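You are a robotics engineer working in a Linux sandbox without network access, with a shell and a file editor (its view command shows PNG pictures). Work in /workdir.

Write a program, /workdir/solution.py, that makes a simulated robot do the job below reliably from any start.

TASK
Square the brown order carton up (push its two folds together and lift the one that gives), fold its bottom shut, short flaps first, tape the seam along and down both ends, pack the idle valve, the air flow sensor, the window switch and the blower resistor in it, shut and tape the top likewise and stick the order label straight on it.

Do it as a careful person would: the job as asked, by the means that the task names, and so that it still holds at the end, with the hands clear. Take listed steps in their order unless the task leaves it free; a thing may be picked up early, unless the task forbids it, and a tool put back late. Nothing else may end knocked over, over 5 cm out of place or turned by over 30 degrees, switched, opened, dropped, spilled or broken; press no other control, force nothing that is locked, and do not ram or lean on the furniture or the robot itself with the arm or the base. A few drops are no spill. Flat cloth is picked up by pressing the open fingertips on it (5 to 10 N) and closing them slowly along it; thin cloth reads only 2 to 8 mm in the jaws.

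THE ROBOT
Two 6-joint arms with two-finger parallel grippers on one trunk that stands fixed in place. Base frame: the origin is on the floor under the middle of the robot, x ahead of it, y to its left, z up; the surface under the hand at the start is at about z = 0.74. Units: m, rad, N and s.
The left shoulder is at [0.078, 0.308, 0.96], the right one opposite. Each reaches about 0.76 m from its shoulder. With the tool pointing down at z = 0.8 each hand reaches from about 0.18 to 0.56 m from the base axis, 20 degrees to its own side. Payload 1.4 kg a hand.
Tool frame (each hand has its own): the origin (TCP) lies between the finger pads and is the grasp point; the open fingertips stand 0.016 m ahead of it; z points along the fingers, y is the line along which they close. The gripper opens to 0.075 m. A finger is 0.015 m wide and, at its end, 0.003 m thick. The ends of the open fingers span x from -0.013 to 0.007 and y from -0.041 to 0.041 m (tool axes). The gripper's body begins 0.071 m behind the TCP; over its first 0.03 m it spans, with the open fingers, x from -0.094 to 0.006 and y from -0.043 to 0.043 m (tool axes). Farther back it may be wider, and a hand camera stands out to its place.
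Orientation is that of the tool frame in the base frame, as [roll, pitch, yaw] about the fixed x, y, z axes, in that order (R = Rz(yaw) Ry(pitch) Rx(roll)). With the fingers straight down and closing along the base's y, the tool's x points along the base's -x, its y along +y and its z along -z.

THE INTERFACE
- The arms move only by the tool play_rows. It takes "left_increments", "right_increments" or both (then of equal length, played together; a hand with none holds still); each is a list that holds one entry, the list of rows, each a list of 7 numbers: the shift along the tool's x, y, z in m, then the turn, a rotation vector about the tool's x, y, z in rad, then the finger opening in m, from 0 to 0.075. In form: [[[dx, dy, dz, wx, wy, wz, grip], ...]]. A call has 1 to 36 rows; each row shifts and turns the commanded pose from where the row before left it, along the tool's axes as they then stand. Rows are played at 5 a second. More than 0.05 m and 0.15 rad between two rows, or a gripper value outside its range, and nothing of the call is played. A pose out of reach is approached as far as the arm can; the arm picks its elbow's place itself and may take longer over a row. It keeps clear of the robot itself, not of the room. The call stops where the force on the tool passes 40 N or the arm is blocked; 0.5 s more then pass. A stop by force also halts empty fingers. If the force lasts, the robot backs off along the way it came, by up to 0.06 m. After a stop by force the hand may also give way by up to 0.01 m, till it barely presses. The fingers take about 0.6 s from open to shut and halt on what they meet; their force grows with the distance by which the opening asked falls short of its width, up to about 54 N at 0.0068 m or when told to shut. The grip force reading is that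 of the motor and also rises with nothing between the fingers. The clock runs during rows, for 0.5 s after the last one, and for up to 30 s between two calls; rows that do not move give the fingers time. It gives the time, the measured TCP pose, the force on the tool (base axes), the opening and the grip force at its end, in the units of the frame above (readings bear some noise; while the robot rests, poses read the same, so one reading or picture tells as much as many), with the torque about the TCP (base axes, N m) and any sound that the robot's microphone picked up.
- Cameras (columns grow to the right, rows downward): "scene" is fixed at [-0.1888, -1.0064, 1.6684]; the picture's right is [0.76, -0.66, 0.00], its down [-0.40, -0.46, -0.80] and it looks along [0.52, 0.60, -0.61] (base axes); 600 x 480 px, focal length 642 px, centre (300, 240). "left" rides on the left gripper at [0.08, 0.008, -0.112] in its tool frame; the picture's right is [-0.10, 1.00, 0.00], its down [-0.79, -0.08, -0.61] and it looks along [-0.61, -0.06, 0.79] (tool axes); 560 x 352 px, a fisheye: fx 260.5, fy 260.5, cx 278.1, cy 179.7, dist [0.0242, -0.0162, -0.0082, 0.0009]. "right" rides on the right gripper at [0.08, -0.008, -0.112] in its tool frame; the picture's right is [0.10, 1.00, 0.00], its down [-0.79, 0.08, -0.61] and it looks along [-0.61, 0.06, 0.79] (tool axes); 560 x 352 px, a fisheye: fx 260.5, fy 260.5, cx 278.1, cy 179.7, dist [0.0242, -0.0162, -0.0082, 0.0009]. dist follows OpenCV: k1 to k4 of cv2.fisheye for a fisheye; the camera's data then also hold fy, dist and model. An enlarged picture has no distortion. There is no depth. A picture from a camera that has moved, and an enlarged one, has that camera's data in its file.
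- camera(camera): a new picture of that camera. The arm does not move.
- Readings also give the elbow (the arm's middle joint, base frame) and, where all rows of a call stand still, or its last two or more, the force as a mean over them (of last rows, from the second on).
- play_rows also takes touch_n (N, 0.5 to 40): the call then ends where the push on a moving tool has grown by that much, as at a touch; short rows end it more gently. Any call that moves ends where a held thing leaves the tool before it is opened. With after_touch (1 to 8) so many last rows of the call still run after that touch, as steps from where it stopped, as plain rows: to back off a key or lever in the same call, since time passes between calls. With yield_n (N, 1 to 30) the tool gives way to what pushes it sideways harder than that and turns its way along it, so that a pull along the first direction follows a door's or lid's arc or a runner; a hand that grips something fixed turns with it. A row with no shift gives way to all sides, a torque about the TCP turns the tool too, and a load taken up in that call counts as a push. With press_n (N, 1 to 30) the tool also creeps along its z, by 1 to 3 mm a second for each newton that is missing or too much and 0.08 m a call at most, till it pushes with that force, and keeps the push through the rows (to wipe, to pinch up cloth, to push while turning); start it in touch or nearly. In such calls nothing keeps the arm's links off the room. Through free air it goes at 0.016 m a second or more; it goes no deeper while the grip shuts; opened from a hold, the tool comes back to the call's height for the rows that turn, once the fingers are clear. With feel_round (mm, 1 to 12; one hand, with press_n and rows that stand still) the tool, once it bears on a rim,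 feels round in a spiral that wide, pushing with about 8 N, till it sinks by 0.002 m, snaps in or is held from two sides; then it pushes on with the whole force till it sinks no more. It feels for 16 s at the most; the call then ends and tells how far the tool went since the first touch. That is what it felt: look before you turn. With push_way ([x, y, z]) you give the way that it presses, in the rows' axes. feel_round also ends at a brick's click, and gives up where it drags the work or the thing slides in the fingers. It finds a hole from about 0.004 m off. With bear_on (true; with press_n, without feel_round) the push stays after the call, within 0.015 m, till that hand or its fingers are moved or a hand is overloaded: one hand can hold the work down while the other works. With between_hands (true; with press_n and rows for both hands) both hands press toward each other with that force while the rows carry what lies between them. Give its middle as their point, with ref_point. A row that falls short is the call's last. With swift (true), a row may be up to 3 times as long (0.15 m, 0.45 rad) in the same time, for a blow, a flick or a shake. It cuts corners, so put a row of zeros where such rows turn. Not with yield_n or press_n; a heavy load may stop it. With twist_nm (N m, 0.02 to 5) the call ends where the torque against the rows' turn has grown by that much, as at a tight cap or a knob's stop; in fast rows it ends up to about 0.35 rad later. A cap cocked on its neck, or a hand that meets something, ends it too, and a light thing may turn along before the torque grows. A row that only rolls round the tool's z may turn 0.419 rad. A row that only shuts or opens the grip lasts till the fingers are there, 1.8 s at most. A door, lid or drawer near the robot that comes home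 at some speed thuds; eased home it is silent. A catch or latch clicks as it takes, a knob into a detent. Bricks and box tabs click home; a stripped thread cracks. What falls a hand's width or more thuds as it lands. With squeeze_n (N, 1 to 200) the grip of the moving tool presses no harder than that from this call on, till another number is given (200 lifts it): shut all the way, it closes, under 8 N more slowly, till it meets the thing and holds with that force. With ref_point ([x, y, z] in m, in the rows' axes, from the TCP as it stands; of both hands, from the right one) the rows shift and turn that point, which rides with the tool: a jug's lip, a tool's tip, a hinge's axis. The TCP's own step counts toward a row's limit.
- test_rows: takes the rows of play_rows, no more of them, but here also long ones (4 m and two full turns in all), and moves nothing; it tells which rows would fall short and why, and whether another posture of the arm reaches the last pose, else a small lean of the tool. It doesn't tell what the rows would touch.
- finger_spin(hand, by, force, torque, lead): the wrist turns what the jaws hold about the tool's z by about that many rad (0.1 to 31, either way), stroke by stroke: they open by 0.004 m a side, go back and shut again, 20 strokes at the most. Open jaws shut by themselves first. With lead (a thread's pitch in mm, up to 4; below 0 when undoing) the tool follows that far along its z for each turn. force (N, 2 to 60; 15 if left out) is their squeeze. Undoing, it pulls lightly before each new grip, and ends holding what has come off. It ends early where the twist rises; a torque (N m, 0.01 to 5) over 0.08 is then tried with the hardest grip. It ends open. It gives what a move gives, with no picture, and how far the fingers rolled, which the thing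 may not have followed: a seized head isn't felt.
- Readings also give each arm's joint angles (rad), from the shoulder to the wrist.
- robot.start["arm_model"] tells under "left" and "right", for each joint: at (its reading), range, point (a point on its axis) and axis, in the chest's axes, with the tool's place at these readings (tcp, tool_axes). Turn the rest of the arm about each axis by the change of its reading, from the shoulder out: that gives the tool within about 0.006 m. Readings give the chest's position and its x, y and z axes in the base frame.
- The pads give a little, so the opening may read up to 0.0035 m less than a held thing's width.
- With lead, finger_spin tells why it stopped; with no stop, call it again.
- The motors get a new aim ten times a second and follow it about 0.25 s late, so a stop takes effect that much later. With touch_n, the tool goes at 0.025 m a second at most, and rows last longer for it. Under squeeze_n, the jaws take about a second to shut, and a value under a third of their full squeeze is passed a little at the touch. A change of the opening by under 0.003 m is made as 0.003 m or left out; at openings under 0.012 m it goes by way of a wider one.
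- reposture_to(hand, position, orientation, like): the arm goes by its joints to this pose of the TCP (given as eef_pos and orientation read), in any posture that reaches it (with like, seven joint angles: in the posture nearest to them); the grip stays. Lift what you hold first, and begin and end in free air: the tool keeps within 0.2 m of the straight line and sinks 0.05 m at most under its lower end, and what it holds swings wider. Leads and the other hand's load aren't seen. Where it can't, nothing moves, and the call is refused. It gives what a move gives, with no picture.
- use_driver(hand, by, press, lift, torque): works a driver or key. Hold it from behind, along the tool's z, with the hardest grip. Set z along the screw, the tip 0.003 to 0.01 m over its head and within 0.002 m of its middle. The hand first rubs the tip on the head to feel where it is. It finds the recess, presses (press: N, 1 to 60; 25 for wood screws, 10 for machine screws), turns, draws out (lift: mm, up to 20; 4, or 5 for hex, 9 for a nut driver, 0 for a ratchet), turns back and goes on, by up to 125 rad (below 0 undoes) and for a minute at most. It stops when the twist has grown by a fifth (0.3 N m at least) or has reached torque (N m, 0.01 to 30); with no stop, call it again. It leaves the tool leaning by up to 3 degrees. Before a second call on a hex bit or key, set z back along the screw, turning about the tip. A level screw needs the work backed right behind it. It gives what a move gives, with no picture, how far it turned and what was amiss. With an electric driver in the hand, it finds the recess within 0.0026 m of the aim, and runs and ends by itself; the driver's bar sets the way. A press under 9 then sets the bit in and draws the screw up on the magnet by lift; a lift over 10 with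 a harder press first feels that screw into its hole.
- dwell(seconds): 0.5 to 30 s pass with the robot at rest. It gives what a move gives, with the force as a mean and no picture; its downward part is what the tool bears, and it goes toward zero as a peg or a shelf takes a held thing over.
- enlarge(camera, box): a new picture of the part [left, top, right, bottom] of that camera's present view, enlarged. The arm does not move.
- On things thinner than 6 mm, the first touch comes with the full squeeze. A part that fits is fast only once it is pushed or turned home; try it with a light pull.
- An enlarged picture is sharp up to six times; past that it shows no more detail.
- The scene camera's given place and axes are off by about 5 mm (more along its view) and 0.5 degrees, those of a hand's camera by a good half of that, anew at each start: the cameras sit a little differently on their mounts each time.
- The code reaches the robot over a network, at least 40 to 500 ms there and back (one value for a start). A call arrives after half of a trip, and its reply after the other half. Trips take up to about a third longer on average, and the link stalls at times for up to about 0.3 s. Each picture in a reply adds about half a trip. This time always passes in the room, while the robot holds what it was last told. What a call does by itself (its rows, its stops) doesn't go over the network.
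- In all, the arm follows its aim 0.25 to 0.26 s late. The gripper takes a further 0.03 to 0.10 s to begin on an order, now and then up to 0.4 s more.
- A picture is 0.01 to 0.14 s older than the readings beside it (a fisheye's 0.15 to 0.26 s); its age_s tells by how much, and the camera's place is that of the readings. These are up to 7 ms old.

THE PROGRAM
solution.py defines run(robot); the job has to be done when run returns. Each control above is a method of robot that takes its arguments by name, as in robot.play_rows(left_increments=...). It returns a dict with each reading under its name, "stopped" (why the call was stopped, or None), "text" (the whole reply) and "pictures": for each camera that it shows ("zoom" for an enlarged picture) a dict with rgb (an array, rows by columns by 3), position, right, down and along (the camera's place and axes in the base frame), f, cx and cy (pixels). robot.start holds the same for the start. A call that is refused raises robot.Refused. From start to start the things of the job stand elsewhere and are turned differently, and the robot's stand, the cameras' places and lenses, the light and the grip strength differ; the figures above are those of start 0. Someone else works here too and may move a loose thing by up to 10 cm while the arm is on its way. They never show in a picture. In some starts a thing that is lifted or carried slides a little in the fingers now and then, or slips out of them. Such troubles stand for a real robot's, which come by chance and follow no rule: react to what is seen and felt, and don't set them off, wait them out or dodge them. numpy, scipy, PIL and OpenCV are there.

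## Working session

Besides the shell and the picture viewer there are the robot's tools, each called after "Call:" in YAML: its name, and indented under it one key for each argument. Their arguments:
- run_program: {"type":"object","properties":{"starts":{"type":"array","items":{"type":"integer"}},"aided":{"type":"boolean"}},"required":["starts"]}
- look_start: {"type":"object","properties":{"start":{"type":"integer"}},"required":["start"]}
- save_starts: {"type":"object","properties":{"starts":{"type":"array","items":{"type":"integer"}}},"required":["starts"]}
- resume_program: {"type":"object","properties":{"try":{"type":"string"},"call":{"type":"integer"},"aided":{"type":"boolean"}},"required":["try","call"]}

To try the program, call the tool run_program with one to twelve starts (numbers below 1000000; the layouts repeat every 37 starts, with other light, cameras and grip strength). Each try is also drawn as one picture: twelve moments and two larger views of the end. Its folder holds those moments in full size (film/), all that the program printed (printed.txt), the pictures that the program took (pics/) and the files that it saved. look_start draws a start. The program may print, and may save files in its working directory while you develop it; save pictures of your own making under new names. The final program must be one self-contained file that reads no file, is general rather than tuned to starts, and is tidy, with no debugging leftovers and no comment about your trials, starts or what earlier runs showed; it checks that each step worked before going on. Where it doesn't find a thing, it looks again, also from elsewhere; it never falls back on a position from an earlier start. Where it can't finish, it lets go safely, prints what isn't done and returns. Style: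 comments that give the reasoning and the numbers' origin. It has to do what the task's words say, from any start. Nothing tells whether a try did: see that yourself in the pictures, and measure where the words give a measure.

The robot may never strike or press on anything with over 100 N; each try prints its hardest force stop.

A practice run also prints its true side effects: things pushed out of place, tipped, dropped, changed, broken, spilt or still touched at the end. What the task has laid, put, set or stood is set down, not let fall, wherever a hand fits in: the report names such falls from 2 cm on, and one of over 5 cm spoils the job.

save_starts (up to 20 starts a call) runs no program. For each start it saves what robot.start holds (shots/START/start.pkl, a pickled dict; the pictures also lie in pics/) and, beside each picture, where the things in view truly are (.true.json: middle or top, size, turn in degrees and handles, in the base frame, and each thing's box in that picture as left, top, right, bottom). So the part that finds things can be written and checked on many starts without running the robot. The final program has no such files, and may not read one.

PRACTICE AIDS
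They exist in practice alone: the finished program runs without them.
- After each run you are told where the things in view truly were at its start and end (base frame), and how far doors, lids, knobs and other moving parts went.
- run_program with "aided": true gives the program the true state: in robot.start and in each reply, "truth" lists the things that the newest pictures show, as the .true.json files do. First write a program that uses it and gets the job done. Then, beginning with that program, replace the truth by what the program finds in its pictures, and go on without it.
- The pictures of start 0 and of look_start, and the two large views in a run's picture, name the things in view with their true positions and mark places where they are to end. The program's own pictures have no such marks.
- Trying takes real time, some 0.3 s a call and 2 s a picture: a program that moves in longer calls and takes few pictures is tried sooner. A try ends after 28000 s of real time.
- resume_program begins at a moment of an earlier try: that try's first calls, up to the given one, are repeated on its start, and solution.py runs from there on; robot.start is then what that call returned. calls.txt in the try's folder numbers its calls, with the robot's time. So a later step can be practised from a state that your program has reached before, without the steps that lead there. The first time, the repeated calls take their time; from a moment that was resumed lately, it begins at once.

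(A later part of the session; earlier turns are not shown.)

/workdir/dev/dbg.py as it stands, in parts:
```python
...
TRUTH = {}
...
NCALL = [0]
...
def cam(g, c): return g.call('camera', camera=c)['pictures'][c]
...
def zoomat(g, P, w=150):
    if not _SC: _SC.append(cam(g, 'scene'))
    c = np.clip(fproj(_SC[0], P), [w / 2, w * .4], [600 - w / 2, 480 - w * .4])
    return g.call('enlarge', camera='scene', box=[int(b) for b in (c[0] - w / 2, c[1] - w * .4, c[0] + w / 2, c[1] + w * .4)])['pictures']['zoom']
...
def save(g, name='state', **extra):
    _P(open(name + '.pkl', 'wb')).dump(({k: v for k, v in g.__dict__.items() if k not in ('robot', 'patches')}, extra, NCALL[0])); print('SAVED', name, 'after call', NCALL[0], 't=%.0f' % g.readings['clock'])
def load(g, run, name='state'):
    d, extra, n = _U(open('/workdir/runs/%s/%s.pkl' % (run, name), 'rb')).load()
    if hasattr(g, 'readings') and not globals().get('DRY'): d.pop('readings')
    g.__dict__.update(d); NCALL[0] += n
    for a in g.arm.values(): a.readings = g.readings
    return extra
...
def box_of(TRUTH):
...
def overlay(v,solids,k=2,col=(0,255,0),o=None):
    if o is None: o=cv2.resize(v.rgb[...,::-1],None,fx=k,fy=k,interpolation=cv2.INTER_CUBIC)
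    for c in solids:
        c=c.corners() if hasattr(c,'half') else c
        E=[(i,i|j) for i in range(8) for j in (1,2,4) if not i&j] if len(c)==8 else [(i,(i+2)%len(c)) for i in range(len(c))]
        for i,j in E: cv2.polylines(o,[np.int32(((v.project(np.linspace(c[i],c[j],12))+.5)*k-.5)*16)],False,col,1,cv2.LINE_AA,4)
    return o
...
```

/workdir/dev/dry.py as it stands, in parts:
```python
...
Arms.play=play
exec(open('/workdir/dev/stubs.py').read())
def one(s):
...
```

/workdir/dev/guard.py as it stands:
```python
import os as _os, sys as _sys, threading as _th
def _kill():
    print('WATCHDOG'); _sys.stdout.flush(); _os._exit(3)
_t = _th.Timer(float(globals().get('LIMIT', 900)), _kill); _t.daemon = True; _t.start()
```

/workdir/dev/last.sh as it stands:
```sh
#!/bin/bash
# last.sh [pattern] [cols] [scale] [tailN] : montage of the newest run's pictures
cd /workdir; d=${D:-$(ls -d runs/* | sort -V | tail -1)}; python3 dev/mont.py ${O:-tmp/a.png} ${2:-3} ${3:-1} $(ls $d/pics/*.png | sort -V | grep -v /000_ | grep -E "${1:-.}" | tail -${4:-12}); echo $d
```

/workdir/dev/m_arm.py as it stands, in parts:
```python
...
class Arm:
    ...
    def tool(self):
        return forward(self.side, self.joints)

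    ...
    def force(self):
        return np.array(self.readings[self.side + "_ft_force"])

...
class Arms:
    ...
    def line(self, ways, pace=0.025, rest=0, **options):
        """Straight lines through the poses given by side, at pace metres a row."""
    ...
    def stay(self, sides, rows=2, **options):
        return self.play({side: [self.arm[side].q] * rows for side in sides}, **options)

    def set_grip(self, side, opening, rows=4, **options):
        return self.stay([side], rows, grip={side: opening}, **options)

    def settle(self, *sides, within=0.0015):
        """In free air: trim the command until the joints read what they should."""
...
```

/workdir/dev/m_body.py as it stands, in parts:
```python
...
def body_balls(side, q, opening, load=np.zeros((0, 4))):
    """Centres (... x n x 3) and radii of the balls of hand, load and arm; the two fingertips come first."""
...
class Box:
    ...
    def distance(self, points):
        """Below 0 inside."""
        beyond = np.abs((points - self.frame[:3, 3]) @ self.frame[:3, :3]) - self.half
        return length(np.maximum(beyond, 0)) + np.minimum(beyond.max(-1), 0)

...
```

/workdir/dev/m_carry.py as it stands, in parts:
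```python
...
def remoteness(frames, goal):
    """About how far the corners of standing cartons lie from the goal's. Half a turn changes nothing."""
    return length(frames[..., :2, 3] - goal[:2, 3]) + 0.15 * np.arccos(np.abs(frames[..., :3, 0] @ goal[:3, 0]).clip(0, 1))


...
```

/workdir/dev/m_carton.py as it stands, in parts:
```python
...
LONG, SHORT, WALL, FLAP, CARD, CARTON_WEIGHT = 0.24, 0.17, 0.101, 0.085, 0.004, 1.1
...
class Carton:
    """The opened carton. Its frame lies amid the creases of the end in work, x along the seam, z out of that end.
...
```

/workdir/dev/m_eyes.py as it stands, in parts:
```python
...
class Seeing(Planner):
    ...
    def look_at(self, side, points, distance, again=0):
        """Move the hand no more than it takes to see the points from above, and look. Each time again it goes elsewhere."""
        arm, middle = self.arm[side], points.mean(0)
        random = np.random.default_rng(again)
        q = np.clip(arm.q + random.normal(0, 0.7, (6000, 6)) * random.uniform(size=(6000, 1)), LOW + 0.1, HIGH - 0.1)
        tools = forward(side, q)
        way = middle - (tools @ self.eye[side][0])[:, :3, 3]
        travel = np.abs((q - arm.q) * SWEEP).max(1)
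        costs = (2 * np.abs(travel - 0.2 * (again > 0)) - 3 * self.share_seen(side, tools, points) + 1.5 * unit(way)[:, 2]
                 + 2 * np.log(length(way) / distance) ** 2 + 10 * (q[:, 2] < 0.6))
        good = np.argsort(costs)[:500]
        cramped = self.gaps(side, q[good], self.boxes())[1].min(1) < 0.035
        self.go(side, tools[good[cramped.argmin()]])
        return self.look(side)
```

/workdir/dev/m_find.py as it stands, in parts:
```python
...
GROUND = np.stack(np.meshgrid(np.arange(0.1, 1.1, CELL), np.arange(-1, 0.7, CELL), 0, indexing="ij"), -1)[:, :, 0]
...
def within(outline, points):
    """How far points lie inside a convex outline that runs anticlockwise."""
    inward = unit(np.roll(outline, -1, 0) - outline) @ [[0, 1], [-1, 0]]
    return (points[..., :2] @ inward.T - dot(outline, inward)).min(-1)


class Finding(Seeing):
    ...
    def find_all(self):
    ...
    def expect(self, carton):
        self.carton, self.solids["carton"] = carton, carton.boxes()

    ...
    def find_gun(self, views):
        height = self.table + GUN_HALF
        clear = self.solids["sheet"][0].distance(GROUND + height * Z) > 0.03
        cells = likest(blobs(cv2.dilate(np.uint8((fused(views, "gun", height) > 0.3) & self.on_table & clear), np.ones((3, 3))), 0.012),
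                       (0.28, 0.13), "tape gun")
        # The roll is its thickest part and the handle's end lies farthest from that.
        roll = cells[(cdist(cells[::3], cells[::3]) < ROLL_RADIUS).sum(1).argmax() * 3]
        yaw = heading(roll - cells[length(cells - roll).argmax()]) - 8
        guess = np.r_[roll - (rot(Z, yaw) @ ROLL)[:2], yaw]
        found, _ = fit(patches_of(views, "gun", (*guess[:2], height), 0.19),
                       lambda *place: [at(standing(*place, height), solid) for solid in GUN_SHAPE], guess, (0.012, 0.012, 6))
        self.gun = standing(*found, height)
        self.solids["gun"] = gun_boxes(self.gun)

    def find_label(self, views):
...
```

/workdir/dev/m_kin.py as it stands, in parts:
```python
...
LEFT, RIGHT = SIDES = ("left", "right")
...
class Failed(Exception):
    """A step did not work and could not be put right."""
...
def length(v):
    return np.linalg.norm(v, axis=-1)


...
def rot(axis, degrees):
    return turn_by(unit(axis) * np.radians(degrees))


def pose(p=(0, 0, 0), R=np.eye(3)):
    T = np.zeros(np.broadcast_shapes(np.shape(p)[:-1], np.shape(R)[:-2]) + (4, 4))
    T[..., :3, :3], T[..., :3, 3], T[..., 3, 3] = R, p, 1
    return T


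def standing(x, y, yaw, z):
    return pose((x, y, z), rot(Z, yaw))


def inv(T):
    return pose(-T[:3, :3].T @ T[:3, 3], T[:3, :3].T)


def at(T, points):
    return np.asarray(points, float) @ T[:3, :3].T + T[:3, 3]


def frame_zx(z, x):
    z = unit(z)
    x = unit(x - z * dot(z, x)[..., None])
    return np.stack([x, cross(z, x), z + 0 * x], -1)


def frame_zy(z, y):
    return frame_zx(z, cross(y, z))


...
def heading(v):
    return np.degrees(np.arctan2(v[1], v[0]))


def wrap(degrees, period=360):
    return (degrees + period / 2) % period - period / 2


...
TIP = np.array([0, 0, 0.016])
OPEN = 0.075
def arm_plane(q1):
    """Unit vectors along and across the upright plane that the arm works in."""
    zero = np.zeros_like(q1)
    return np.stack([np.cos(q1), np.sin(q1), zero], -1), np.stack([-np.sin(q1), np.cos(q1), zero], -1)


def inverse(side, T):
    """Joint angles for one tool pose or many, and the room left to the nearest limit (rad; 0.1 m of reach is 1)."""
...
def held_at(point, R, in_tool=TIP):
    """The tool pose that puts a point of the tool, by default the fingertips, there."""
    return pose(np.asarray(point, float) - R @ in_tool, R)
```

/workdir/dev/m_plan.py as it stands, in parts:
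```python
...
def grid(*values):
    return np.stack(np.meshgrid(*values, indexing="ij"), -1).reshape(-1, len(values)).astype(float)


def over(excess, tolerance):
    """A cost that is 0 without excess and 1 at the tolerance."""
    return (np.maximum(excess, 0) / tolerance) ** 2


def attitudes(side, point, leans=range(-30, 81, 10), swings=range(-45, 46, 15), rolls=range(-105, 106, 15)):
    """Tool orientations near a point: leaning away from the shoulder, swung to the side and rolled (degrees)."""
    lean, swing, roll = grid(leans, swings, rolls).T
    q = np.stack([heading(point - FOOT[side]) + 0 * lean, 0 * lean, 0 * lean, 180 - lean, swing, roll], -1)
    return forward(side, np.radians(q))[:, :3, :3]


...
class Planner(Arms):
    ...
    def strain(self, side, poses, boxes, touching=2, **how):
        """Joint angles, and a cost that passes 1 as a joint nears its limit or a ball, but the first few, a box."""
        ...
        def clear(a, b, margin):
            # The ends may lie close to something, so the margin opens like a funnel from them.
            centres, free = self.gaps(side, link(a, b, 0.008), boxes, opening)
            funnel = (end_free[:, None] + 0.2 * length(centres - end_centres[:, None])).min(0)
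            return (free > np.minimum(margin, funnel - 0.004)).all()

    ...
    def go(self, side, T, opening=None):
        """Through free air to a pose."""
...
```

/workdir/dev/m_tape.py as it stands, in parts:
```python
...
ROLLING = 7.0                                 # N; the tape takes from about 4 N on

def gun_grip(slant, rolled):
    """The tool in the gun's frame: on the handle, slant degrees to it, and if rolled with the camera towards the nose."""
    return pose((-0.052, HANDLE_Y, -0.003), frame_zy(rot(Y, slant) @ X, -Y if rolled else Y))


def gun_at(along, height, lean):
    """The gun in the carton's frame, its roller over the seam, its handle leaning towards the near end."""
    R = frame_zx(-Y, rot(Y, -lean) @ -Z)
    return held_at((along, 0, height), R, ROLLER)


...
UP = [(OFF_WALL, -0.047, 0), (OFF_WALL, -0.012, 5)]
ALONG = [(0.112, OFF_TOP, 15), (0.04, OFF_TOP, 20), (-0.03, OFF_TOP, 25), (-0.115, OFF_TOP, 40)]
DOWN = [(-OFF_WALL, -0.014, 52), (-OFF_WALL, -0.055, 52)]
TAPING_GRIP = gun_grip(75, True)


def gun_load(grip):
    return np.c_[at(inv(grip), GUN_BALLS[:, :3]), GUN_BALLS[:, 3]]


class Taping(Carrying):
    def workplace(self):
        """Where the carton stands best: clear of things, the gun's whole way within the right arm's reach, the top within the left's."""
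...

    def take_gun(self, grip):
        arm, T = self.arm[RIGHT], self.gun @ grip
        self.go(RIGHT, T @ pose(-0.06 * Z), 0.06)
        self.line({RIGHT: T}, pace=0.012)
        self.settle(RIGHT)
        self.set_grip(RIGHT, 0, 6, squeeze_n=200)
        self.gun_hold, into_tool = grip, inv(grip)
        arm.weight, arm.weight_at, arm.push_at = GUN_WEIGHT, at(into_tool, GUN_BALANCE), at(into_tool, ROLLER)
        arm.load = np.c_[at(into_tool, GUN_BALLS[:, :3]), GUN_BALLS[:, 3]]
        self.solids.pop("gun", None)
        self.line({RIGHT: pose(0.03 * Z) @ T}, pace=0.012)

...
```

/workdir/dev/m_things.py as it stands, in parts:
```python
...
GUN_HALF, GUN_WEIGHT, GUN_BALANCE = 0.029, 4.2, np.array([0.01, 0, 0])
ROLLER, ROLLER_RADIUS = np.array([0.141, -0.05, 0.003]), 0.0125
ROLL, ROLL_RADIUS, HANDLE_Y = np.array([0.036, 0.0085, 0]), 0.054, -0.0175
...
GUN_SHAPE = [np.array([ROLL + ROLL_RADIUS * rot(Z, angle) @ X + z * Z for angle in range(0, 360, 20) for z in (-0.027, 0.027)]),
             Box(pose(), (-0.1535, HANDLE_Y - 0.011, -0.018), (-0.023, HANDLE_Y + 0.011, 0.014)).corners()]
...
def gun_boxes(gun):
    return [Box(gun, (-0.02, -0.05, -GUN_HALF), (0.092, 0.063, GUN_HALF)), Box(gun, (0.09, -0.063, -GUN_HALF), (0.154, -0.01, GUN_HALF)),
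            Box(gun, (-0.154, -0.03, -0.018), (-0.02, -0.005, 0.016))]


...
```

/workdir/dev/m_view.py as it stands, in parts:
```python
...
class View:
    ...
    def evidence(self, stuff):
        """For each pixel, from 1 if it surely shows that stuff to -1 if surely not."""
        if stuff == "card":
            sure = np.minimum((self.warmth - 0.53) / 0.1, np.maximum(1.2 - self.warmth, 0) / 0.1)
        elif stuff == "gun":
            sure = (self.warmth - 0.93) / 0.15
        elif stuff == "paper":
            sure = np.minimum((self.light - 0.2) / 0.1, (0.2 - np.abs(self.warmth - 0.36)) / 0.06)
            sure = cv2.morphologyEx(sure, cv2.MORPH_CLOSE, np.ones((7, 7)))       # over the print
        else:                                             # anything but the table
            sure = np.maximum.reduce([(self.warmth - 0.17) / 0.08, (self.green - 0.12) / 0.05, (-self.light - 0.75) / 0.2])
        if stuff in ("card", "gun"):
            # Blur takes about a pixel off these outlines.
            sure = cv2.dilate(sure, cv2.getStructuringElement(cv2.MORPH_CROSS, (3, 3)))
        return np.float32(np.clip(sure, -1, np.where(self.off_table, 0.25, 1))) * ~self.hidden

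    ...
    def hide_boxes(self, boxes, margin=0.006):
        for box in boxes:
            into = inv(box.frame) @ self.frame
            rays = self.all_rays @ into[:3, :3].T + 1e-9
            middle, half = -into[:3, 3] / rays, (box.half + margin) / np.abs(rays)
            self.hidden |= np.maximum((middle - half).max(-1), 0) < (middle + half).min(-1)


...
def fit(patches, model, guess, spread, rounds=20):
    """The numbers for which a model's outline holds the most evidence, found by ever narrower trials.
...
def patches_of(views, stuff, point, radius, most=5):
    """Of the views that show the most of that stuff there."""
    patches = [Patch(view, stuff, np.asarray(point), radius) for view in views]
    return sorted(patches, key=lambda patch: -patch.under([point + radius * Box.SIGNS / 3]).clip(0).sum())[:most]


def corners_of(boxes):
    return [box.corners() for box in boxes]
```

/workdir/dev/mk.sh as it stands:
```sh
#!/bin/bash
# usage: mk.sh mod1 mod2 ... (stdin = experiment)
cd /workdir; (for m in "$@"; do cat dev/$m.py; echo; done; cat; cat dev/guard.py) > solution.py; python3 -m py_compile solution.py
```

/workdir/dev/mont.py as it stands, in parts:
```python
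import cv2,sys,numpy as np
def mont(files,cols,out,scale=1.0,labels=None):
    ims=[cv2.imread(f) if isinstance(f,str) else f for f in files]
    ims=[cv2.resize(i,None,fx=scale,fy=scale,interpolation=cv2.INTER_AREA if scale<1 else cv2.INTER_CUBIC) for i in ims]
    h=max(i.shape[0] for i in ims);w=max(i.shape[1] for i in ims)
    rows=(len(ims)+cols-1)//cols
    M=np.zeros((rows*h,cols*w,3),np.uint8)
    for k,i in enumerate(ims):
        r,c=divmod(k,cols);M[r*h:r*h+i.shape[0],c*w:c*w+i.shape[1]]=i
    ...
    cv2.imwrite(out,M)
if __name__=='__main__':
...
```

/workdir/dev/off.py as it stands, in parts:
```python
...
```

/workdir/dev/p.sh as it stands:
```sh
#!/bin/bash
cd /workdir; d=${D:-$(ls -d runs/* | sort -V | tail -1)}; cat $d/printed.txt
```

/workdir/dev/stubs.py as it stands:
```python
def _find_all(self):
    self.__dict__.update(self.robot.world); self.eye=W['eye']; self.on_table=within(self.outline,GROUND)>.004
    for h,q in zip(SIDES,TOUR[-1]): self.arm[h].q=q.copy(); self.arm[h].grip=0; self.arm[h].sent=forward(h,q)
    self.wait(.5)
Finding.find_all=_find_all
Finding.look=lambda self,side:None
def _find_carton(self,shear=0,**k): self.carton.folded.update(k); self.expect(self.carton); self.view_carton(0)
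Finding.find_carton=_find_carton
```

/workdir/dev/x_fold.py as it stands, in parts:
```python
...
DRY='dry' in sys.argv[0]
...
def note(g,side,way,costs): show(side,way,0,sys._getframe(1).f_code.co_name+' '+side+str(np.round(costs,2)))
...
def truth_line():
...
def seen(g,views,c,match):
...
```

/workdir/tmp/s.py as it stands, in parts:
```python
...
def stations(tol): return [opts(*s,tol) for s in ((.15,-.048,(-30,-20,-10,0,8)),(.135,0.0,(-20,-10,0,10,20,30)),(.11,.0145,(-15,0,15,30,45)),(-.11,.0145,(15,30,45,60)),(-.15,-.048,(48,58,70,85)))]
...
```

```bash
cd /workdir && python3 - <<'E'
s=open('/workdir/dev/m_tape.py').read()
head=s[:s.index('    def take_gun')]
head=head.replace('''def gun_grip(slant, rolled):''','''def gun_grip(slant, rolled=False, along=-0.052):''').replace("pose((-0.052, HANDLE_Y","pose((along, HANDLE_Y")
head=head.replace('''TAPING_GRIP = gun_grip(75, True)
''','''TAPING_GRIP = gun_grip(75, True)
PLAIN_GRIPS = np.array([gun_grip(slant, False, along) for along in (-0.052, -0.085, -0.12) for slant in (75, 90, 60, 45, 32)])
''')
body='''    def look_for_gun(self):
        points = np.vstack(corners_of(gun_boxes(self.gun)))
        views = []
        for again in range(3):
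            views.append(self.look_at(RIGHT, points, 0.3 + 0.05 * again, again))
            if again and self.find_gun(views):
                return
        raise Failed("the tape gun is not in sight")

    def grip_costs(self, places, grips):
        """For the gun lying in each place, how hard each grip is."""
        poses = (places[:, None] @ grips).reshape(-1, 4, 4)
        costs = [self.strain(RIGHT, pose(z * Z) @ poses, self.boxes("gun"), touching=6, opening=0.06, alone=True)[1] for z in (0, 0.05)]
        return np.maximum(*costs).reshape(len(places), -1) + 0.07 * np.arange(len(grips))

    def shift_gun(self, place):
        costs = self.grip_costs(np.array([self.gun, place]), PLAIN_GRIPS).max(0)
        note(self, RIGHT, [self.gun @ PLAIN_GRIPS[costs.argmin()]], [costs.min()])
        self.take_gun(PLAIN_GRIPS[costs.argmin()])
        self.lay_gun(place)

    def fetch_gun(self):
        """For taping the hand has to hold the gun the other way round, which the wrist seldom allows
        where it lies. Then it is first laid down turned, well clear of the carton."""
        self.look_for_gun()
        if self.grip_costs(self.gun[None], TAPING_GRIP[None])[0, 0] > 1:
            x, y, yaw = grid(np.arange(0.3, 0.6, 0.03), np.arange(-0.72, -0.35, 0.03), range(0, 101, 10)).T
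            places = pose(np.c_[x, y, 0 * x + self.gun[2, 3]], frame_zx(Z, arm_plane(np.radians(yaw))[0]))
            corners = np.vstack(corners_of(gun_boxes(pose()))) @ np.swapaxes(places[:, :3, :3], 1, 2) + places[:, None, :3, 3]
            costs = (self.grip_costs(places, TAPING_GRIP[None])[:, 0] + self.grip_costs(places, PLAIN_GRIPS[:1])[:, 0]
                     + over(0.02 - within(self.outline, corners).min(1), 0.03) + 2 * remoteness(places, self.gun)
                     + over(0.3 - length((corners - self.carton.middle)[..., :2]).min(1), 0.05)
                     + over(0.05 - np.min([box.distance(corners).min(1) for box in self.boxes("gun")], 0), 0.02))
            note(self, RIGHT, [places[costs.argmin()] @ TAPING_GRIP], [costs.min()])
            self.shift_gun(places[costs.argmin()])
            self.look_for_gun()
        self.take_gun(TAPING_GRIP)

    def take_gun(self, grip):
        arm, T = self.arm[RIGHT], self.gun @ grip
        self.go(RIGHT, pose(0.05 * Z) @ T, 0.06)
        self.line({RIGHT: T}, pace=0.012)
        self.settle(RIGHT)
        self.set_grip(RIGHT, 0, 6, squeeze_n=200)
        self.gun_hold, into_tool = grip, inv(grip)
        arm.weight, arm.weight_at, arm.push_at = GUN_WEIGHT, at(into_tool, GUN_BALANCE), at(into_tool, ROLLER)
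        arm.load = gun_load(grip)
        del self.solids["gun"]
        self.line({RIGHT: pose(0.03 * Z) @ T}, pace=0.012)
        gun_error(self)

    def lay_gun(self, place):
        arm, T = self.arm[RIGHT], place @ self.gun_hold
        self.go(RIGHT, pose(0.03 * Z) @ T)
        self.settle(RIGHT, within=0.004)
        self.line({RIGHT: T}, pace=0.006)
        arm.weight, arm.push_at, arm.load = 0, TIP, arm.load[:0]
        self.stay([RIGHT])
        self.set_grip(RIGHT, 0.06)
        self.line({RIGHT: pose(0.05 * Z) @ T})
        self.gun, self.solids["gun"] = place, gun_boxes(place)

    def rolling(self, station):
        return self.carton.frame @ gun_at(*station) @ self.gun_hold

    def holding_pose(self, options, opening, stations, lift):
        """The easiest of these poses for the left hand that leaves room for the gun at those stations."""
        boxes = self.boxes("carton") + self.carton.boxes(left=90, right=90)
        q, cost = self.strain(LEFT, options, boxes, touching=4, opening=opening, alone=True)
        cost += self.strain(LEFT, pose(lift * Z) @ options, boxes, touching=4, opening=opening, alone=True)[1]
        balls, sizes = body_balls(RIGHT, inverse(RIGHT, np.array([*map(self.rolling, stations)]))[0], 0.022, self.arm[RIGHT].load)
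        good = np.argsort(cost)[:500]
        centres, radii = body_balls(LEFT, q[good], opening)
        free = (cdist(centres.reshape(-1, 3), balls.reshape(-1, 3)) - np.tile(sizes, len(balls))).min(1).reshape(len(good), -1) - radii
        cost = cost[good] + (np.maximum(0.04 - free.min(1), 0) / 0.025) ** 3 + (1 + options[good, 2, 2])
        note(self, LEFT, [options[good[cost.argmin()]]], [cost.min(), 1000 + 1000 * free.min(1)[cost.argmin()]])
        return options[good[cost.argmin()]]

    def hold_flaps(self):
        """The long flaps spring back to 45 degrees. The open left hand presses them shut, one with each finger."""
        along, skew, lean, turned = grid((-0.08, -0.06, -0.04), range(-20, 21, 10), range(-30, 61, 5), (1, -1)).T
        way, lean = arm_plane(np.radians(skew)), np.radians(lean)[:, None]
        R = frame_zy(np.sin(lean) * way[0] - np.cos(lean) * Z, turned[:, None] * way[1])
        T = self.holding_pose(self.carton.frame @ held_at(along[:, None] * X + CARD / 2 * Z, R), OPEN, UP + ALONG[:2], 0.06)
        self.go(LEFT, pose(0.07 * Z) @ T, OPEN)
        self.settle(LEFT)
        self.line({LEFT: T}, pace=0.008, push={LEFT: -10 * Z})
        self.stay([LEFT], 4, push={LEFT: -16 * Z})
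        self.carton.folded.update(left=90, right=90)
        self.expect(self.carton)

    def hold_beside(self):
        """The shut left hand on the left flap, near its wall."""
        spots = at(self.carton.frame, grid((-0.06, -0.02, 0.02), (0.055, 0.068), [CARD / 2]))
        options = np.concatenate([held_at(spot, attitudes(LEFT, spot, range(10, 61, 5), rolls=range(-90, 91, 30))) for spot in spots])
        T = self.holding_pose(options, 0, ALONG[1:] + DOWN, 0.025)
        self.line({LEFT: pose(0.03 * Z) @ self.arm[LEFT].aim}, pace=0.006, push={LEFT: 0 * Z})
        self.go(LEFT, pose(0.025 * Z) @ T, 0)
        self.line({LEFT: T}, pace=0.006)
        self.stay([LEFT], 5, push={LEFT: -16 * Z})

    def roll(self, stations, push):
        """Set the roller down, press it on and roll."""
        self.line({RIGHT: self.rolling(stations[0])}, pace=0.005)
        self.stay([RIGHT], 4, push={RIGHT: self.carton.frame[:3, :3] @ push})
        gun_error(self)
        self.line({RIGHT: [*map(self.rolling, stations[1:])]}, pace=0.005)
        gun_error(self)

    def swing(self, *stations):
        """Round a corner through the air, for the roller would jump off the edge."""
        self.line({RIGHT: self.rolling(stations[0])}, pace=0.003, push={RIGHT: 0 * Z})
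        self.line({RIGHT: [*map(self.rolling, stations[1:])]}, pace=0.008)

    def tape_seam(self):
        self.hold_flaps(); save(self, 'held')
        self.go(RIGHT, self.rolling((0.165, *UP[0][1:])))
        self.settle(RIGHT)
        self.roll(UP, -6 * X)
        self.swing((0.14, 0, 8), (0.138, 0.025, 12), (0.112, 0.028, 15))
        self.roll(ALONG[:2], -ROLLING * Z)
        self.hold_beside()
        self.roll(ALONG[1:], -ROLLING * Z); save(self, 'corner')
        self.swing((-0.12, 0.025, 42), (-0.145, 0.022, 52), (-0.15, -0.014, 52))
        self.roll(DOWN, 6 * X); save(self, 'down')
'''
open('/workdir/dev/m_tape.py','w').write(head+body)
s=open('/workdir/dev/m_find.py').read()
s=s.replace('''        found, _ = fit(patches_of(views, "gun", (*guess[:2], height), 0.19),
                       lambda *place: [at(standing(*place, height), solid) for solid in GUN_SHAPE], guess, (0.012, 0.012, 6))
        self.gun = standing(*found, height)
        self.solids["gun"] = gun_boxes(self.gun)
''','''        found, match = fit(patches_of(views, "gun", (*guess[:2], height), 0.19),
                           lambda *place: [at(standing(*place, height), solid) for solid in GUN_SHAPE], guess, (0.012, 0.012, 6))
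        self.gun = standing(*found, height)
        self.solids["gun"] = gun_boxes(self.gun)
        seen_gun(self, views, match)
        return match > 0.5
''')
open('/workdir/dev/m_find.py','w').write(s)
open('/workdir/dev/x_fold.py','a').write('''def seen_gun(g,views,match):
    t=TRUTH.get('red tape gun'); print('  gun match %.2f'%match,g.gun[:3,3].round(3),*([((g.gun[:3,3]-t['centre'])*1000).round(),round(wrap(heading(g.gun[:3,0])-t['yaw']),1)] if t else []))
    if len(views)<5: cv2.imwrite('seen%04d.jpg'%NCALL[0],np.hstack([overlay(v,[at(g.gun,s) for s in GUN_SHAPE],1) for v in views]))
def gun_error(g):
    if DRY: return
    a=g.arm[RIGHT]; G=a.tool@inv(g.gun_hold); TRUTH.clear(); cam(g,'scene'); t=TRUTH.get('red tape gun'); C=g.carton.frame
    print('  [%d] gap %.4f roller'%(NCALL[0],a.gap),(at(inv(C)@G,ROLLER)*1000).round(),'F',(a.force@C[:3,:3]).round(),'gun-true',((G[:3,3]-t['centre'])*1000).round() if t else None,truth_line(),end=''); box_of(TRUTH) is None and print()
    zoomat(g,at(G,ROLLER),150)
''')
open('/workdir/dev/stubs.py','a').write("Finding.find_gun=lambda self,views:True\n")
E
cat > tmp/run.py <<'E'
def run(robot):
    global TRACE
    TRACE=0
    g=Taping(robot)
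    try:
        if DRY:
            g.find_all(); flat=g.flat
            g.expect(Carton(flat @ pose((0, -WALL / 2, (SHORT + CARD) / 2), rot(X, 90)), WALL + FLAP)); g.expect(Carton(g.workplace(),WALL+FLAP,0,dict(near=90,far=90,left=45,right=45)))
        else: load(g,RUN,'long')
        g.fetch_gun(); save(g,'gun')
        g.tape_seam()
    except Failed as e:
        if DRY: raise
        print('FAILED',e)
RUN='063_start1'
E
dev/mk.sh $(cat dev/mods) < tmp/run.py && OVER=1.5 timeout 550 python3 dev/dry.py all | cut -c1-230 | grep -v ':  => ok'
```

```text
0: workplR 2.7 => ok (sim 160 cpu 3)
3: workplR 2.6 => ok (sim 134 cpu 2)
4: workplR 7.7, holdinL 11.2 => ok (sim 162 cpu 3)
5: shift_R 158.0 => FAILED the right arm cannot reach in fetch_gun>shift_gun>take_gun>go (sim 51 cpu 2)
7: workplR 6.0, shift_R 8.6, holdinL 2.1 => ok (sim 162 cpu 3)
10: fetch_R 2.5, shift_R 8.6 => ok (sim 162 cpu 3)
14: workplR 1.7 => ok (sim 164 cpu 3)
16: workplR 3.7, holdinL 2.6 => ok (sim 164 cpu 3)
18: workplR 1.8 => ok (sim 161 cpu 3)
20: shift_R 178.6 => FAILED the right arm cannot reach in fetch_gun>shift_gun>take_gun>go (sim 50 cpu 1)
24: workplR 1.7 => ok (sim 160 cpu 3)
25: workplR 3.8 => ok (sim 160 cpu 3)
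32: workplR 2.0 => ok (sim 133 cpu 2)
34: workplR 1.6 => ok (sim 161 cpu 3)
```

Call:
resume_program:
  try: "063_start1"
  call: 144
  aided: true

```text
start 1: the program ran to its end; ended at 370 s after 26 calls; force stops 0; side effects: none; picture: runs/064_start1/film.png
truly, at the start (base frame, m): brown order carton middle [0.459, -0.215, 0.743], turned -92.0 degrees; idle valve middle [0.513, 0.012, 0.759], turned -91.0 degrees; brown order carton inside top [0.414, -0.214, 0.829], turned -92.0 degrees; air flow sensor middle [0.324, -0.033, 0.754], turned 9.0 degrees; window switch middle [0.33, 0.112, 0.756], turned 68.0 degrees; blower resistor middle [0.428, 0.127, 0.756], turned 120.0 degrees; order label middle [0.618, 0.024, 0.816], turned -92.0 degrees; brown order carton left bottom flap middle [0.37, -0.177, 0.749], turned to 0.0 degrees (shut 90.0, open 0.0); brown order carton front bottom flap middle [0.365, -0.212, 0.743], turned to 0.0 degrees (shut 90.0, open 0.0); brown order carton left wall middle [0.46, -0.18, 0.749], turned to 2.0 degrees (shut 90.0, open 0.0); brown order carton back bottom flap middle [0.359, -0.382, 0.752], turned to 0.0 degrees (shut 90.0, open 0.0); brown order carton back wall middle [0.452, -0.385, 0.752], turned to 178.0 degrees (shut 90.0, open 0.0); brown order carton right bottom flap middle [0.361, -0.417, 0.746], turned to -0.0 degrees (shut 90.0, open 0.0); brown order carton left top flap middle [0.55, -0.184, 0.749], turned to 0.0 degrees (shut 90.0, open 0.0); brown order carton front top flap middle [0.553, -0.219, 0.743], turned to 0.0 degrees (shut 90.0, open 0.0); brown order carton right wall middle [0.451, -0.421, 0.746], turned to 2.0 degrees (shut 90.0, open 0.0)
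truly, at the end (base frame, m): brown order carton middle [0.404, -0.236, 0.877], turned -42.0 degrees; idle valve middle [0.513, 0.012, 0.759], turned -91.0 degrees; brown order carton inside top [0.462, -0.171, 0.922], turned -42.0 degrees; air flow sensor middle [0.324, -0.033, 0.754], turned 9.0 degrees; window switch middle [0.33, 0.112, 0.756], turned 68.0 degrees; blower resistor middle [0.428, 0.127, 0.756], turned 120.0 degrees; order label middle [0.618, 0.024, 0.816], turned -92.0 degrees; red tape gun middle [0.446, -0.635, 0.77], turned 20.0 degrees; brown order carton right wall middle [0.554, -0.254, 0.877], turned to 88.5 degrees (shut 90.0, open 0.0); brown order carton right bottom flap middle [0.523, -0.225, 0.925], turned to 89.3 degrees (shut 90.0, open 0.0); brown order carton front bottom flap middle [0.426, -0.212, 0.957], turned to 48.4 degrees (shut 90.0, open 0.0); brown order carton right top flap middle [0.554, -0.254, 0.787], turned to -0.0 degrees (shut 90.0, open 0.0); leaflet middle [0.832, -0.365, 0.873], turned -92.0 degrees; brown order carton left wall middle [0.373, -0.091, 0.877], turned to 88.5 degrees (shut 90.0, open 0.0)
truly, parts that move: brown order carton left bottom flap turns from 90 (shut) to 0 (open) degrees: 0 at the start, 0 to 157.9 on the way, 90.5 at the end; brown order carton front bottom flap turns from 90 (shut) to 0 (open) degrees: 0 at the start, -5.9 to 90.3 on the way, 48.4 at the end; brown order carton left wall turns from 90 (shut) to 0 (open) degrees: 2 at the start, 2 to 135 on the way, 88.5 at the end; brown order carton back bottom flap turns from 90 (shut) to 0 (open) degrees: 0 at the start, -7.5 to 90.3 on the way, 49.6 at the end; brown order carton back wall turns from 90 (shut) to 0 (open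) degrees: 178 at the start, 45 to 178 on the way, 91.5 at the end; brown order carton right bottom flap turns from 90 (shut) to 0 (open) degrees: -0 at the start, -1.4 to 155.5 on the way, 89.3 at the end; brown order carton left top flap turns from 90 (shut) to 0 (open) degrees: 0 at the start, 0 to 1.2 on the way, 1.2 at the end; brown order carton front top flap turns from 90 (shut) to 0 (open) degrees: 0 at the start, -2.9 to 8.8 on the way, 0.6 at the end
  gun match 0.81 [ 0.46  -0.651  0.765] [ 4.  6. -5.] 1.0
fetch_gun right[0.1] [(4, 15, 105)]
shift_gun right[0.] [(9, 12, -55)]
  [156] gap 0.0218 roller [ 456. -278. -122.] F [ 0.  2. -6.] gun-true [ 5.  5. -4.] lw=88
  gun match 0.00 [ 0.511 -0.62   0.765] [65. 15. -5.] 149.0
  gun match 0.34 [ 0.45  -0.633  0.765] [ 4.  2. -5.] -1.1
FAILED the tape gun is not in sight
```

```bash
cd /workdir && dev/p.sh | head -20 | cut -c1-200; dev/last.sh zoom 4 .6 12
```

```text
  gun match 0.81 [ 0.46  -0.651  0.765] [ 4.  6. -5.] 1.0
fetch_gun right[0.1] [(4, 15, 105)]
shift_gun right[0.] [(9, 12, -55)]
  [156] gap 0.0218 roller [ 456. -278. -122.] F [ 0.  2. -6.] gun-true [ 5.  5. -4.] lw=88
  gun match 0.00 [ 0.511 -0.62   0.765] [65. 15. -5.] 149.0
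  gun match 0.34 [ 0.45  -0.633  0.765] [ 4.  2. -5.] -1.1
FAILED the tape gun is not in sight
runs/064_start1
```

View /workdir/tmp/a.png

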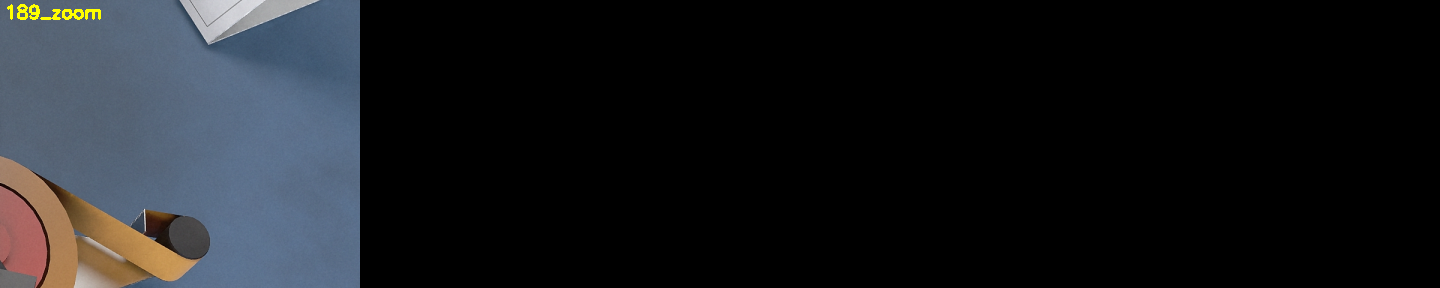

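```bash
cd /workdir && cat > dev/seen.sh <<'E'
#!/bin/bash
# seen.sh [tailN] [scale]
cd /workdir; d=${D:-$(ls -d runs/* | sort -V | tail -1)}
python3 - "$d" "${1:-3}" "${2:-1}" "${3:-seen*}" <<'P'
import sys,glob,cv2,numpy as np
I=[cv2.imread(f) for f in sorted(glob.glob(sys.argv[1]+'/'+sys.argv[4]+'.jpg'))[-int(sys.argv[2]):]];w=max(i.shape[1] for i in I)
o=np.vstack([np.pad(i,((0,0),(0,w-i.shape[1]),(0,0))) for i in I]);k=float(sys.argv[3]);cv2.imwrite('tmp/a.png',cv2.resize(o,None,fx=k,fy=k,interpolation=cv2.INTER_AREA))
P
E
chmod +x dev/seen.sh; dev/seen.sh 3 .8
```

```text
(no output)
```

View /workdir/tmp/a.png

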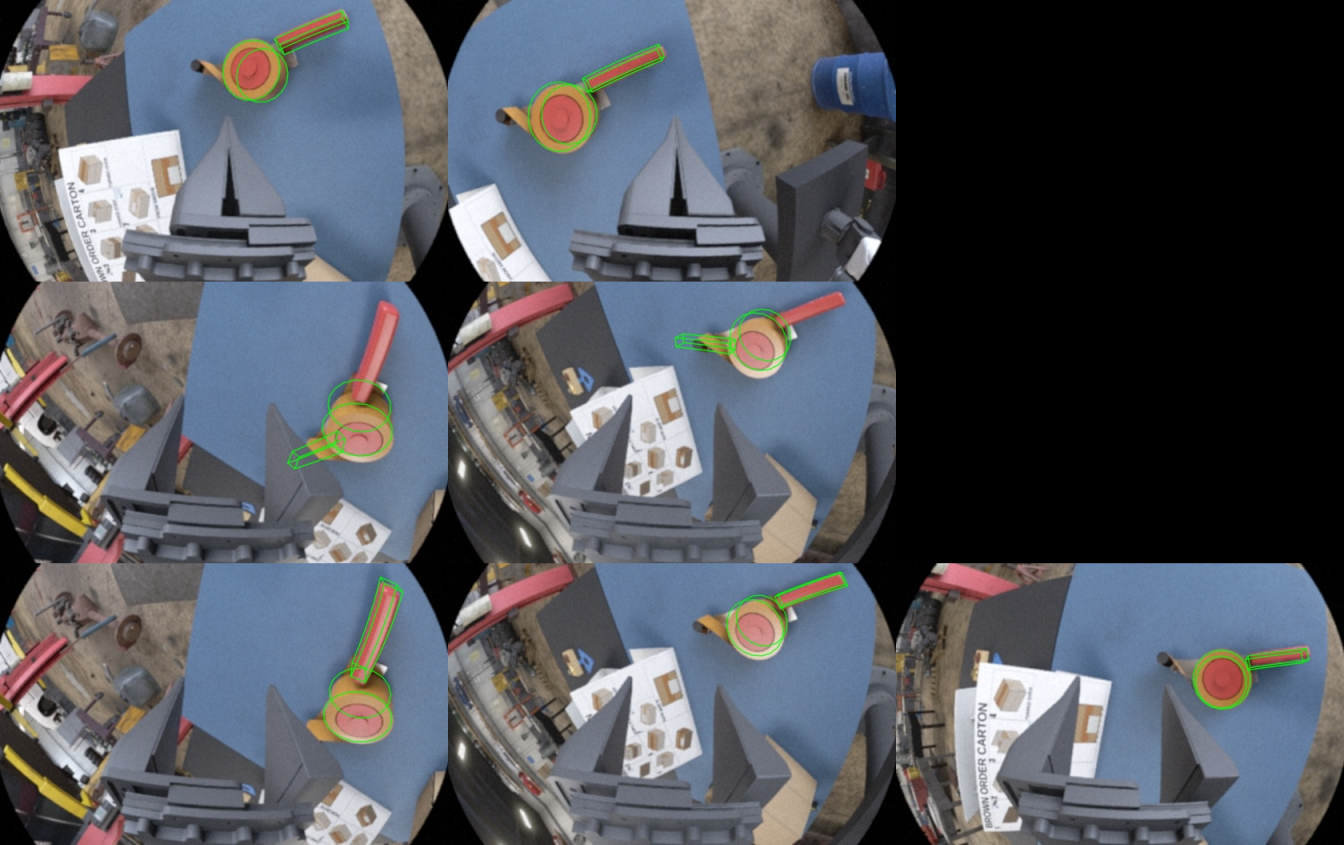

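```bash
cd /workdir && python3 - <<'E'
import re
def sub(f,a,b):
    s=open('/workdir/dev/'+f).read(); assert a in s,(f,a); open('/workdir/dev/'+f,'w').write(s.replace(a,b))
sub('m_view.py','sure = (self.warmth - 0.93) / 0.15','sure = np.minimum((self.warmth - 0.53) / 0.1, np.where(self.off_table, (self.warmth - 0.93) / 0.15, 1).clip(0))')
sub('m_find.py','''        clear = self.solids["sheet"][0].distance(GROUND + height * Z) > 0.03
''','''        brown = self.solids["sheet"][:1] + self.solids["carton"]
        clear = np.min([box.distance(GROUND + self.table * Z) for box in brown], 0) > 0.012
        for view in views:
            view.hide_boxes(brown)
''')
sub('m_eyes.py','self.go(side, tools[good[cramped.argmin()]])','self.go(side, tools[good[cramped.argmin()]], 0)')
E
cat > dev/sub.py <<'E'
def sub(f,a,b,n=1):
    s=open('/workdir/dev/'+f).read(); assert a in s,(f,a); assert n!=1 or s.count(a)==1,('many',f,a); open('/workdir/dev/'+f,'w').write(s.replace(a,b))
E
cat tmp/v4.py | head -40; ls -d runs/050*
```

```text
MODS=open('dev/mods').read().split()+['lay'];exec(open('dev/off.py').read())
out=[]
for s in (12,3,23,20,7,30):
    V=loadviews('runs/050_start%d/views.pkl'%s);L=layout(s);C=carton_true(L)
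    for v in V: v.hide(*body_balls(v.name,v.joints,0))
    g=object.__new__(Finding);g.table=.74;g.solids={'trunk':TRUNK};tt=[time.time()]
    for f in (lambda:g.find_table(V),lambda:g.find_flat(V,.008),lambda:g.find_sheet(V),lambda:g.find_gun(V),lambda:g.find_label(V)): f();tt.append(time.time())
    lz=fit(patches_of(V,'paper',g.label[:3,3],.1,8),lambda x,y,a,z,l,w:[Box(g.label@standing(x,y,a,z),[-l/2,-w/2,0],[l/2,w/2,0]).corners()],np.r_[0,0,0,0,LABEL[:2]],(.004,.004,2,.006,.003,.003),40)[0];print('label',lz)
    fz=fit(patches_of(V,'card',at(g.flat,.085*X),.27,8),lambda x,y,a,z,l,w:[at(g.flat@standing(x,y,a,z),c*[l,w,1]) for c in corners_of(flat_boxes(pose()))],np.r_[0,0,0,0,1,1],(.004,.004,1,.006,.01,.01),40)[0];print('flat',fz)
    seen=lambda P:max(V,key=lambda v:v.sample(~v.hidden,P+.04*Box.SIGNS[None]).min()/length(P-v.frame[:3,3]))
    vs=[seen(g.gun[:3,3]),seen(g.label[:3,3])]
    t0=time.time();parts=g.find_parts(V);G=C@inv(g.flat)
    print(s,'t',np.diff(tt).round(1),round(time.time()-t0,1),'table %.4f true %.4f'%(g.table,L['idle valve']['foot_top_z'][0]),'gauge',(g.flat[:3,3]-C[:3,3]).round(3),'%.1f'%heading(inv(G)[:3,0]),len(g.outline))
    for nm,T in (('red tape gun',g.gun),('order label',g.label)):
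        if nm in L: print('   ',nm,(((G@T)[:3,3]-L[nm]['centre'])*1000).round(),wrap(heading((G@T)[:3,0])-L[nm]['yaw'],90).round(1))
    for b in parts:
        T=G@b.frame;t=min((L[n] for n in ('idle valve','air flow sensor','window switch','blower resistor')),key=lambda t:length(T[:3,3]-t['centre']))
        print('   ',t['name'],((T[:3,3]-t['centre'])@rot(Z,t['yaw'])*1000).round(),wrap(heading(T[:3,0])-t['yaw'],180).round(),(b.half*2000).round())
    row=[cv2.resize(crop(overlay(v,[at(g.gun,c) for c in GUN_SHAPE]+parts+g.boxes('gun','trunk')+[Box(g.label,-LABEL/2,LABEL/2)],3),v,P,w,3),(250,250),interpolation=cv2.INTER_AREA) for v,P,w in [(vs[0],g.gun[:3,3],500),(vs[1],g.label[:3,3],350)]+[(seen(b.frame[:3,3]),b.frame[:3,3],250) for b in (parts*2)[:4]]]
    out.append(np.hstack(row))
cv2.imwrite('tmp/a.png',np.vstack(out))
runs/050_start12
runs/050_start20
runs/050_start23
runs/050_start3
runs/050_start30
runs/050_start7
```

```bash
cd /workdir && timeout 400 python3 tmp/v4.py | grep -E "gun" ; dev/mk.sh $(cat dev/mods) < tmp/run.py
```

```text
  gun match 0.98 [ 0.562 -0.406  0.765]
  gun match 0.95 [ 0.364 -0.774  0.766]
  gun match 0.97 [ 0.597 -0.469  0.768]
  gun match 0.97 [ 0.515 -0.59   0.768]
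  gun match 0.89 [ 0.7   -0.682  0.762]
  gun match 0.89 [ 0.694 -0.358  0.769]
```

Call:
resume_program:
  try: "063_start1"
  call: 144
  aided: true

```text
start 1: the program ran to its end; ended at 456 s after 79 calls; force stops 0; side effects: wj carton back bottom is still touched; wj tape gun is still touched; picture: runs/065_start1/film.png
truly, at the start (base frame, m): brown order carton middle [0.459, -0.215, 0.743], turned -92.0 degrees; idle valve middle [0.513, 0.012, 0.759], turned -91.0 degrees; brown order carton inside top [0.414, -0.214, 0.829], turned -92.0 degrees; air flow sensor middle [0.324, -0.033, 0.754], turned 9.0 degrees; window switch middle [0.33, 0.112, 0.756], turned 68.0 degrees; blower resistor middle [0.428, 0.127, 0.756], turned 120.0 degrees; order label middle [0.618, 0.024, 0.816], turned -92.0 degrees; brown order carton left bottom flap middle [0.37, -0.177, 0.749], turned to 0.0 degrees (shut 90.0, open 0.0); brown order carton front bottom flap middle [0.365, -0.212, 0.743], turned to 0.0 degrees (shut 90.0, open 0.0); brown order carton left wall middle [0.46, -0.18, 0.749], turned to 2.0 degrees (shut 90.0, open 0.0); brown order carton back bottom flap middle [0.359, -0.382, 0.752], turned to 0.0 degrees (shut 90.0, open 0.0); brown order carton back wall middle [0.452, -0.385, 0.752], turned to 178.0 degrees (shut 90.0, open 0.0); brown order carton right bottom flap middle [0.361, -0.417, 0.746], turned to -0.0 degrees (shut 90.0, open 0.0); brown order carton left top flap middle [0.55, -0.184, 0.749], turned to 0.0 degrees (shut 90.0, open 0.0); brown order carton front top flap middle [0.553, -0.219, 0.743], turned to 0.0 degrees (shut 90.0, open 0.0); brown order carton right wall middle [0.451, -0.421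, 0.746], turned to 2.0 degrees (shut 90.0, open 0.0)
truly, at the end (base frame, m): brown order carton middle [0.404, -0.235, 0.877], turned -42.0 degrees; idle valve middle [0.513, 0.012, 0.759], turned -91.0 degrees; brown order carton inside top [0.462, -0.171, 0.922], turned -42.0 degrees; air flow sensor middle [0.324, -0.033, 0.754], turned 9.0 degrees; window switch middle [0.33, 0.112, 0.756], turned 68.0 degrees; blower resistor middle [0.428, 0.127, 0.756], turned 120.0 degrees; order label middle [0.618, 0.024, 0.816], turned -92.0 degrees; brown order carton back bottom flap middle [0.495, -0.141, 0.928], turned to 90.3 degrees (shut 90.0, open 0.0); brown order carton left bottom flap middle [0.405, -0.12, 0.924], turned to 90.5 degrees (shut 90.0, open 0.0); red tape gun middle [0.3, -0.024, 1.004], turned -42.0 degrees; brown order carton back wall middle [0.524, -0.109, 0.877], turned to 91.5 degrees (shut 90.0, open 0.0); brown order carton left wall middle [0.373, -0.091, 0.877], turned to 88.5 degrees (shut 90.0, open 0.0); brown order carton front bottom flap middle [0.433, -0.203, 0.928], turned to 90.3 degrees (shut 90.0, open 0.0); brown order carton right bottom flap middle [0.523, -0.224, 0.924], turned to 90.2 degrees (shut 90.0, open 0.0); brown order carton back top flap middle [0.523, -0.11, 0.783], turned to 0.6 degrees (shut 90.0, open 0.0); brown order carton left top flap middle [0.374, -0.091, 0.787], turned to 1.2 degrees (shut 90.0, open 0.0)
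truly, parts that move: brown order carton left bottom flap turns from 90 (shut) to 0 (open) degrees: 0 at the start, 0 to 90.5 on the way, 90.5 at the end; brown order carton front bottom flap turns from 90 (shut) to 0 (open) degrees: 0 at the start, 0 to 90.3 on the way, 90.3 at the end; brown order carton left wall turns from 90 (shut) to 0 (open) degrees: 2 at the start, 2 to 88.5 on the way, 88.5 at the end; brown order carton back bottom flap turns from 90 (shut) to 0 (open) degrees: 0 at the start, 0 to 90.3 on the way, 90.3 at the end; brown order carton back wall turns from 90 (shut) to 0 (open) degrees: 178 at the start, 91.5 to 178 on the way, 91.5 at the end; brown order carton right bottom flap turns from 90 (shut) to 0 (open) degrees: -0 at the start, -0 to 90.2 on the way, 90.2 at the end; brown order carton left top flap turns from 90 (shut) to 0 (open) degrees: 0 at the start, 0 to 1.2 on the way, 1.2 at the end; brown order carton front top flap turns from 90 (shut) to 0 (open) degrees: 0 at the start, 0 to 0.6 on the way, 0.3 at the end
  gun match 0.94 [ 0.459 -0.651  0.765] [ 3.  6. -5.] 1.0
fetch_gun right[0.1] [(4, 15, 105)]
shift_gun right[0.] [(8, 12, -55)]
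  [156] gap 0.0218 roller [ 454. -280. -125.] F [-0.  1. -8.] gun-true [5. 5. 1.] lw=88
  gun match 0.99 [ 0.455 -0.628  0.765] [ 7.  7. -5.] 0.4
  [176] gap 0.0218 roller [ 420. -241. -122.] F [ 0. -1. -6.] gun-true [ 8.  7. -3.] lw=88  box [ 0.463 -0.173  0.877] yaw -42.1 z [-0.01 -0.01 -1.  ]
SAVED gun after call 177 t=387
holding_pose left[   0.23 1040.98] [(39, -9, 10)]
SAVED held after call 183 t=397
   >> [188] heard: rip
  [189] gap 0.0218 roller [134.   1. -44.] F [13.  2. -1.] gun-true [ 2. 14. -7.] bbf=90 fbf=90 lbf=90 rbf=90 lw=88  box [ 0.463 -0.172  0.877] yaw -42.4 z [-0. -0. -1.]
   >> [191] heard: rip
  [192] gap 0.0218 roller [133.  -1. -11.] F [ 6. -1. -7.] gun-true [ 1. 15. -7.] bbf=90 fbf=90 lbf=90 rbf=90 lw=88  box [ 0.463 -0.172  0.877] yaw -42.4 z [-0. -0. -1.]
   >> [197] heard: rip
  [198] gap 0.0218 roller [110.  -4.  13.] F [4. 2. 4.] gun-true [ 4. 10. -8.] bbf=90 fbf=90 lbf=90 rbf=90 lw=88  box [ 0.463 -0.172  0.877] yaw -42.4 z [-0. -0. -1.]
   >> [200] heard: rip, rip
  [201] gap 0.0218 roller [43. -6. 13.] F [4. 2. 5.] gun-true [ 2.  9. -8.] bbf=90 fbf=90 lbf=90 rbf=90 lw=88  box [ 0.463 -0.172  0.877] yaw -42.4 z [-0. -0. -1.]
holding_pose left[   0.53 1044.57] [(26, -53, 19)]
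  [209] gap 0.0218 roller [42. -6. 13.] F [3. 2. 4.] gun-true [ 2.  8. -8.] bbf=90 fbf=90 lbf=90 rbf=90 lw=88  box [ 0.464 -0.172  0.877] yaw -42.4 z [ 0.  0. -1.]
   >> [211] heard: rip, rip, rip, rip, rip, rip
   >> [212] heard: rip
  [213] gap 0.0218 roller [-111.   -6.   14.] F [1. 1. 6.] gun-true [-0.  5. -5.] bbf=90 fbf=90 lbf=90 rbf=90 lw=88  box [ 0.464 -0.172  0.877] yaw -42.4 z [ 0.  0. -1.]
SAVED corner after call 214 t=445
   >> [218] heard: rip
  [219] gap 0.0218 roller [-128.   -2.   -4.] F [-7.  3. -2.] gun-true [ 1.  1. -2.] bbf=90 fbf=90 lbf=90 rbf=90 lw=88  box [ 0.464 -0.172  0.877] yaw -42.4 z [ 0.  0. -1.]
   >> [221] heard: rip
  [222] gap 0.0218 roller [-128.   -2.  -44.] F [-6. -0.  0.] gun-true [ 0.  0. -2.] bbf=90 fbf=90 lbf=90 rbf=90 lw=88  box [ 0.464 -0.172  0.877] yaw -42.4 z [ 0.  0. -1.]
SAVED down after call 223 t=456
```

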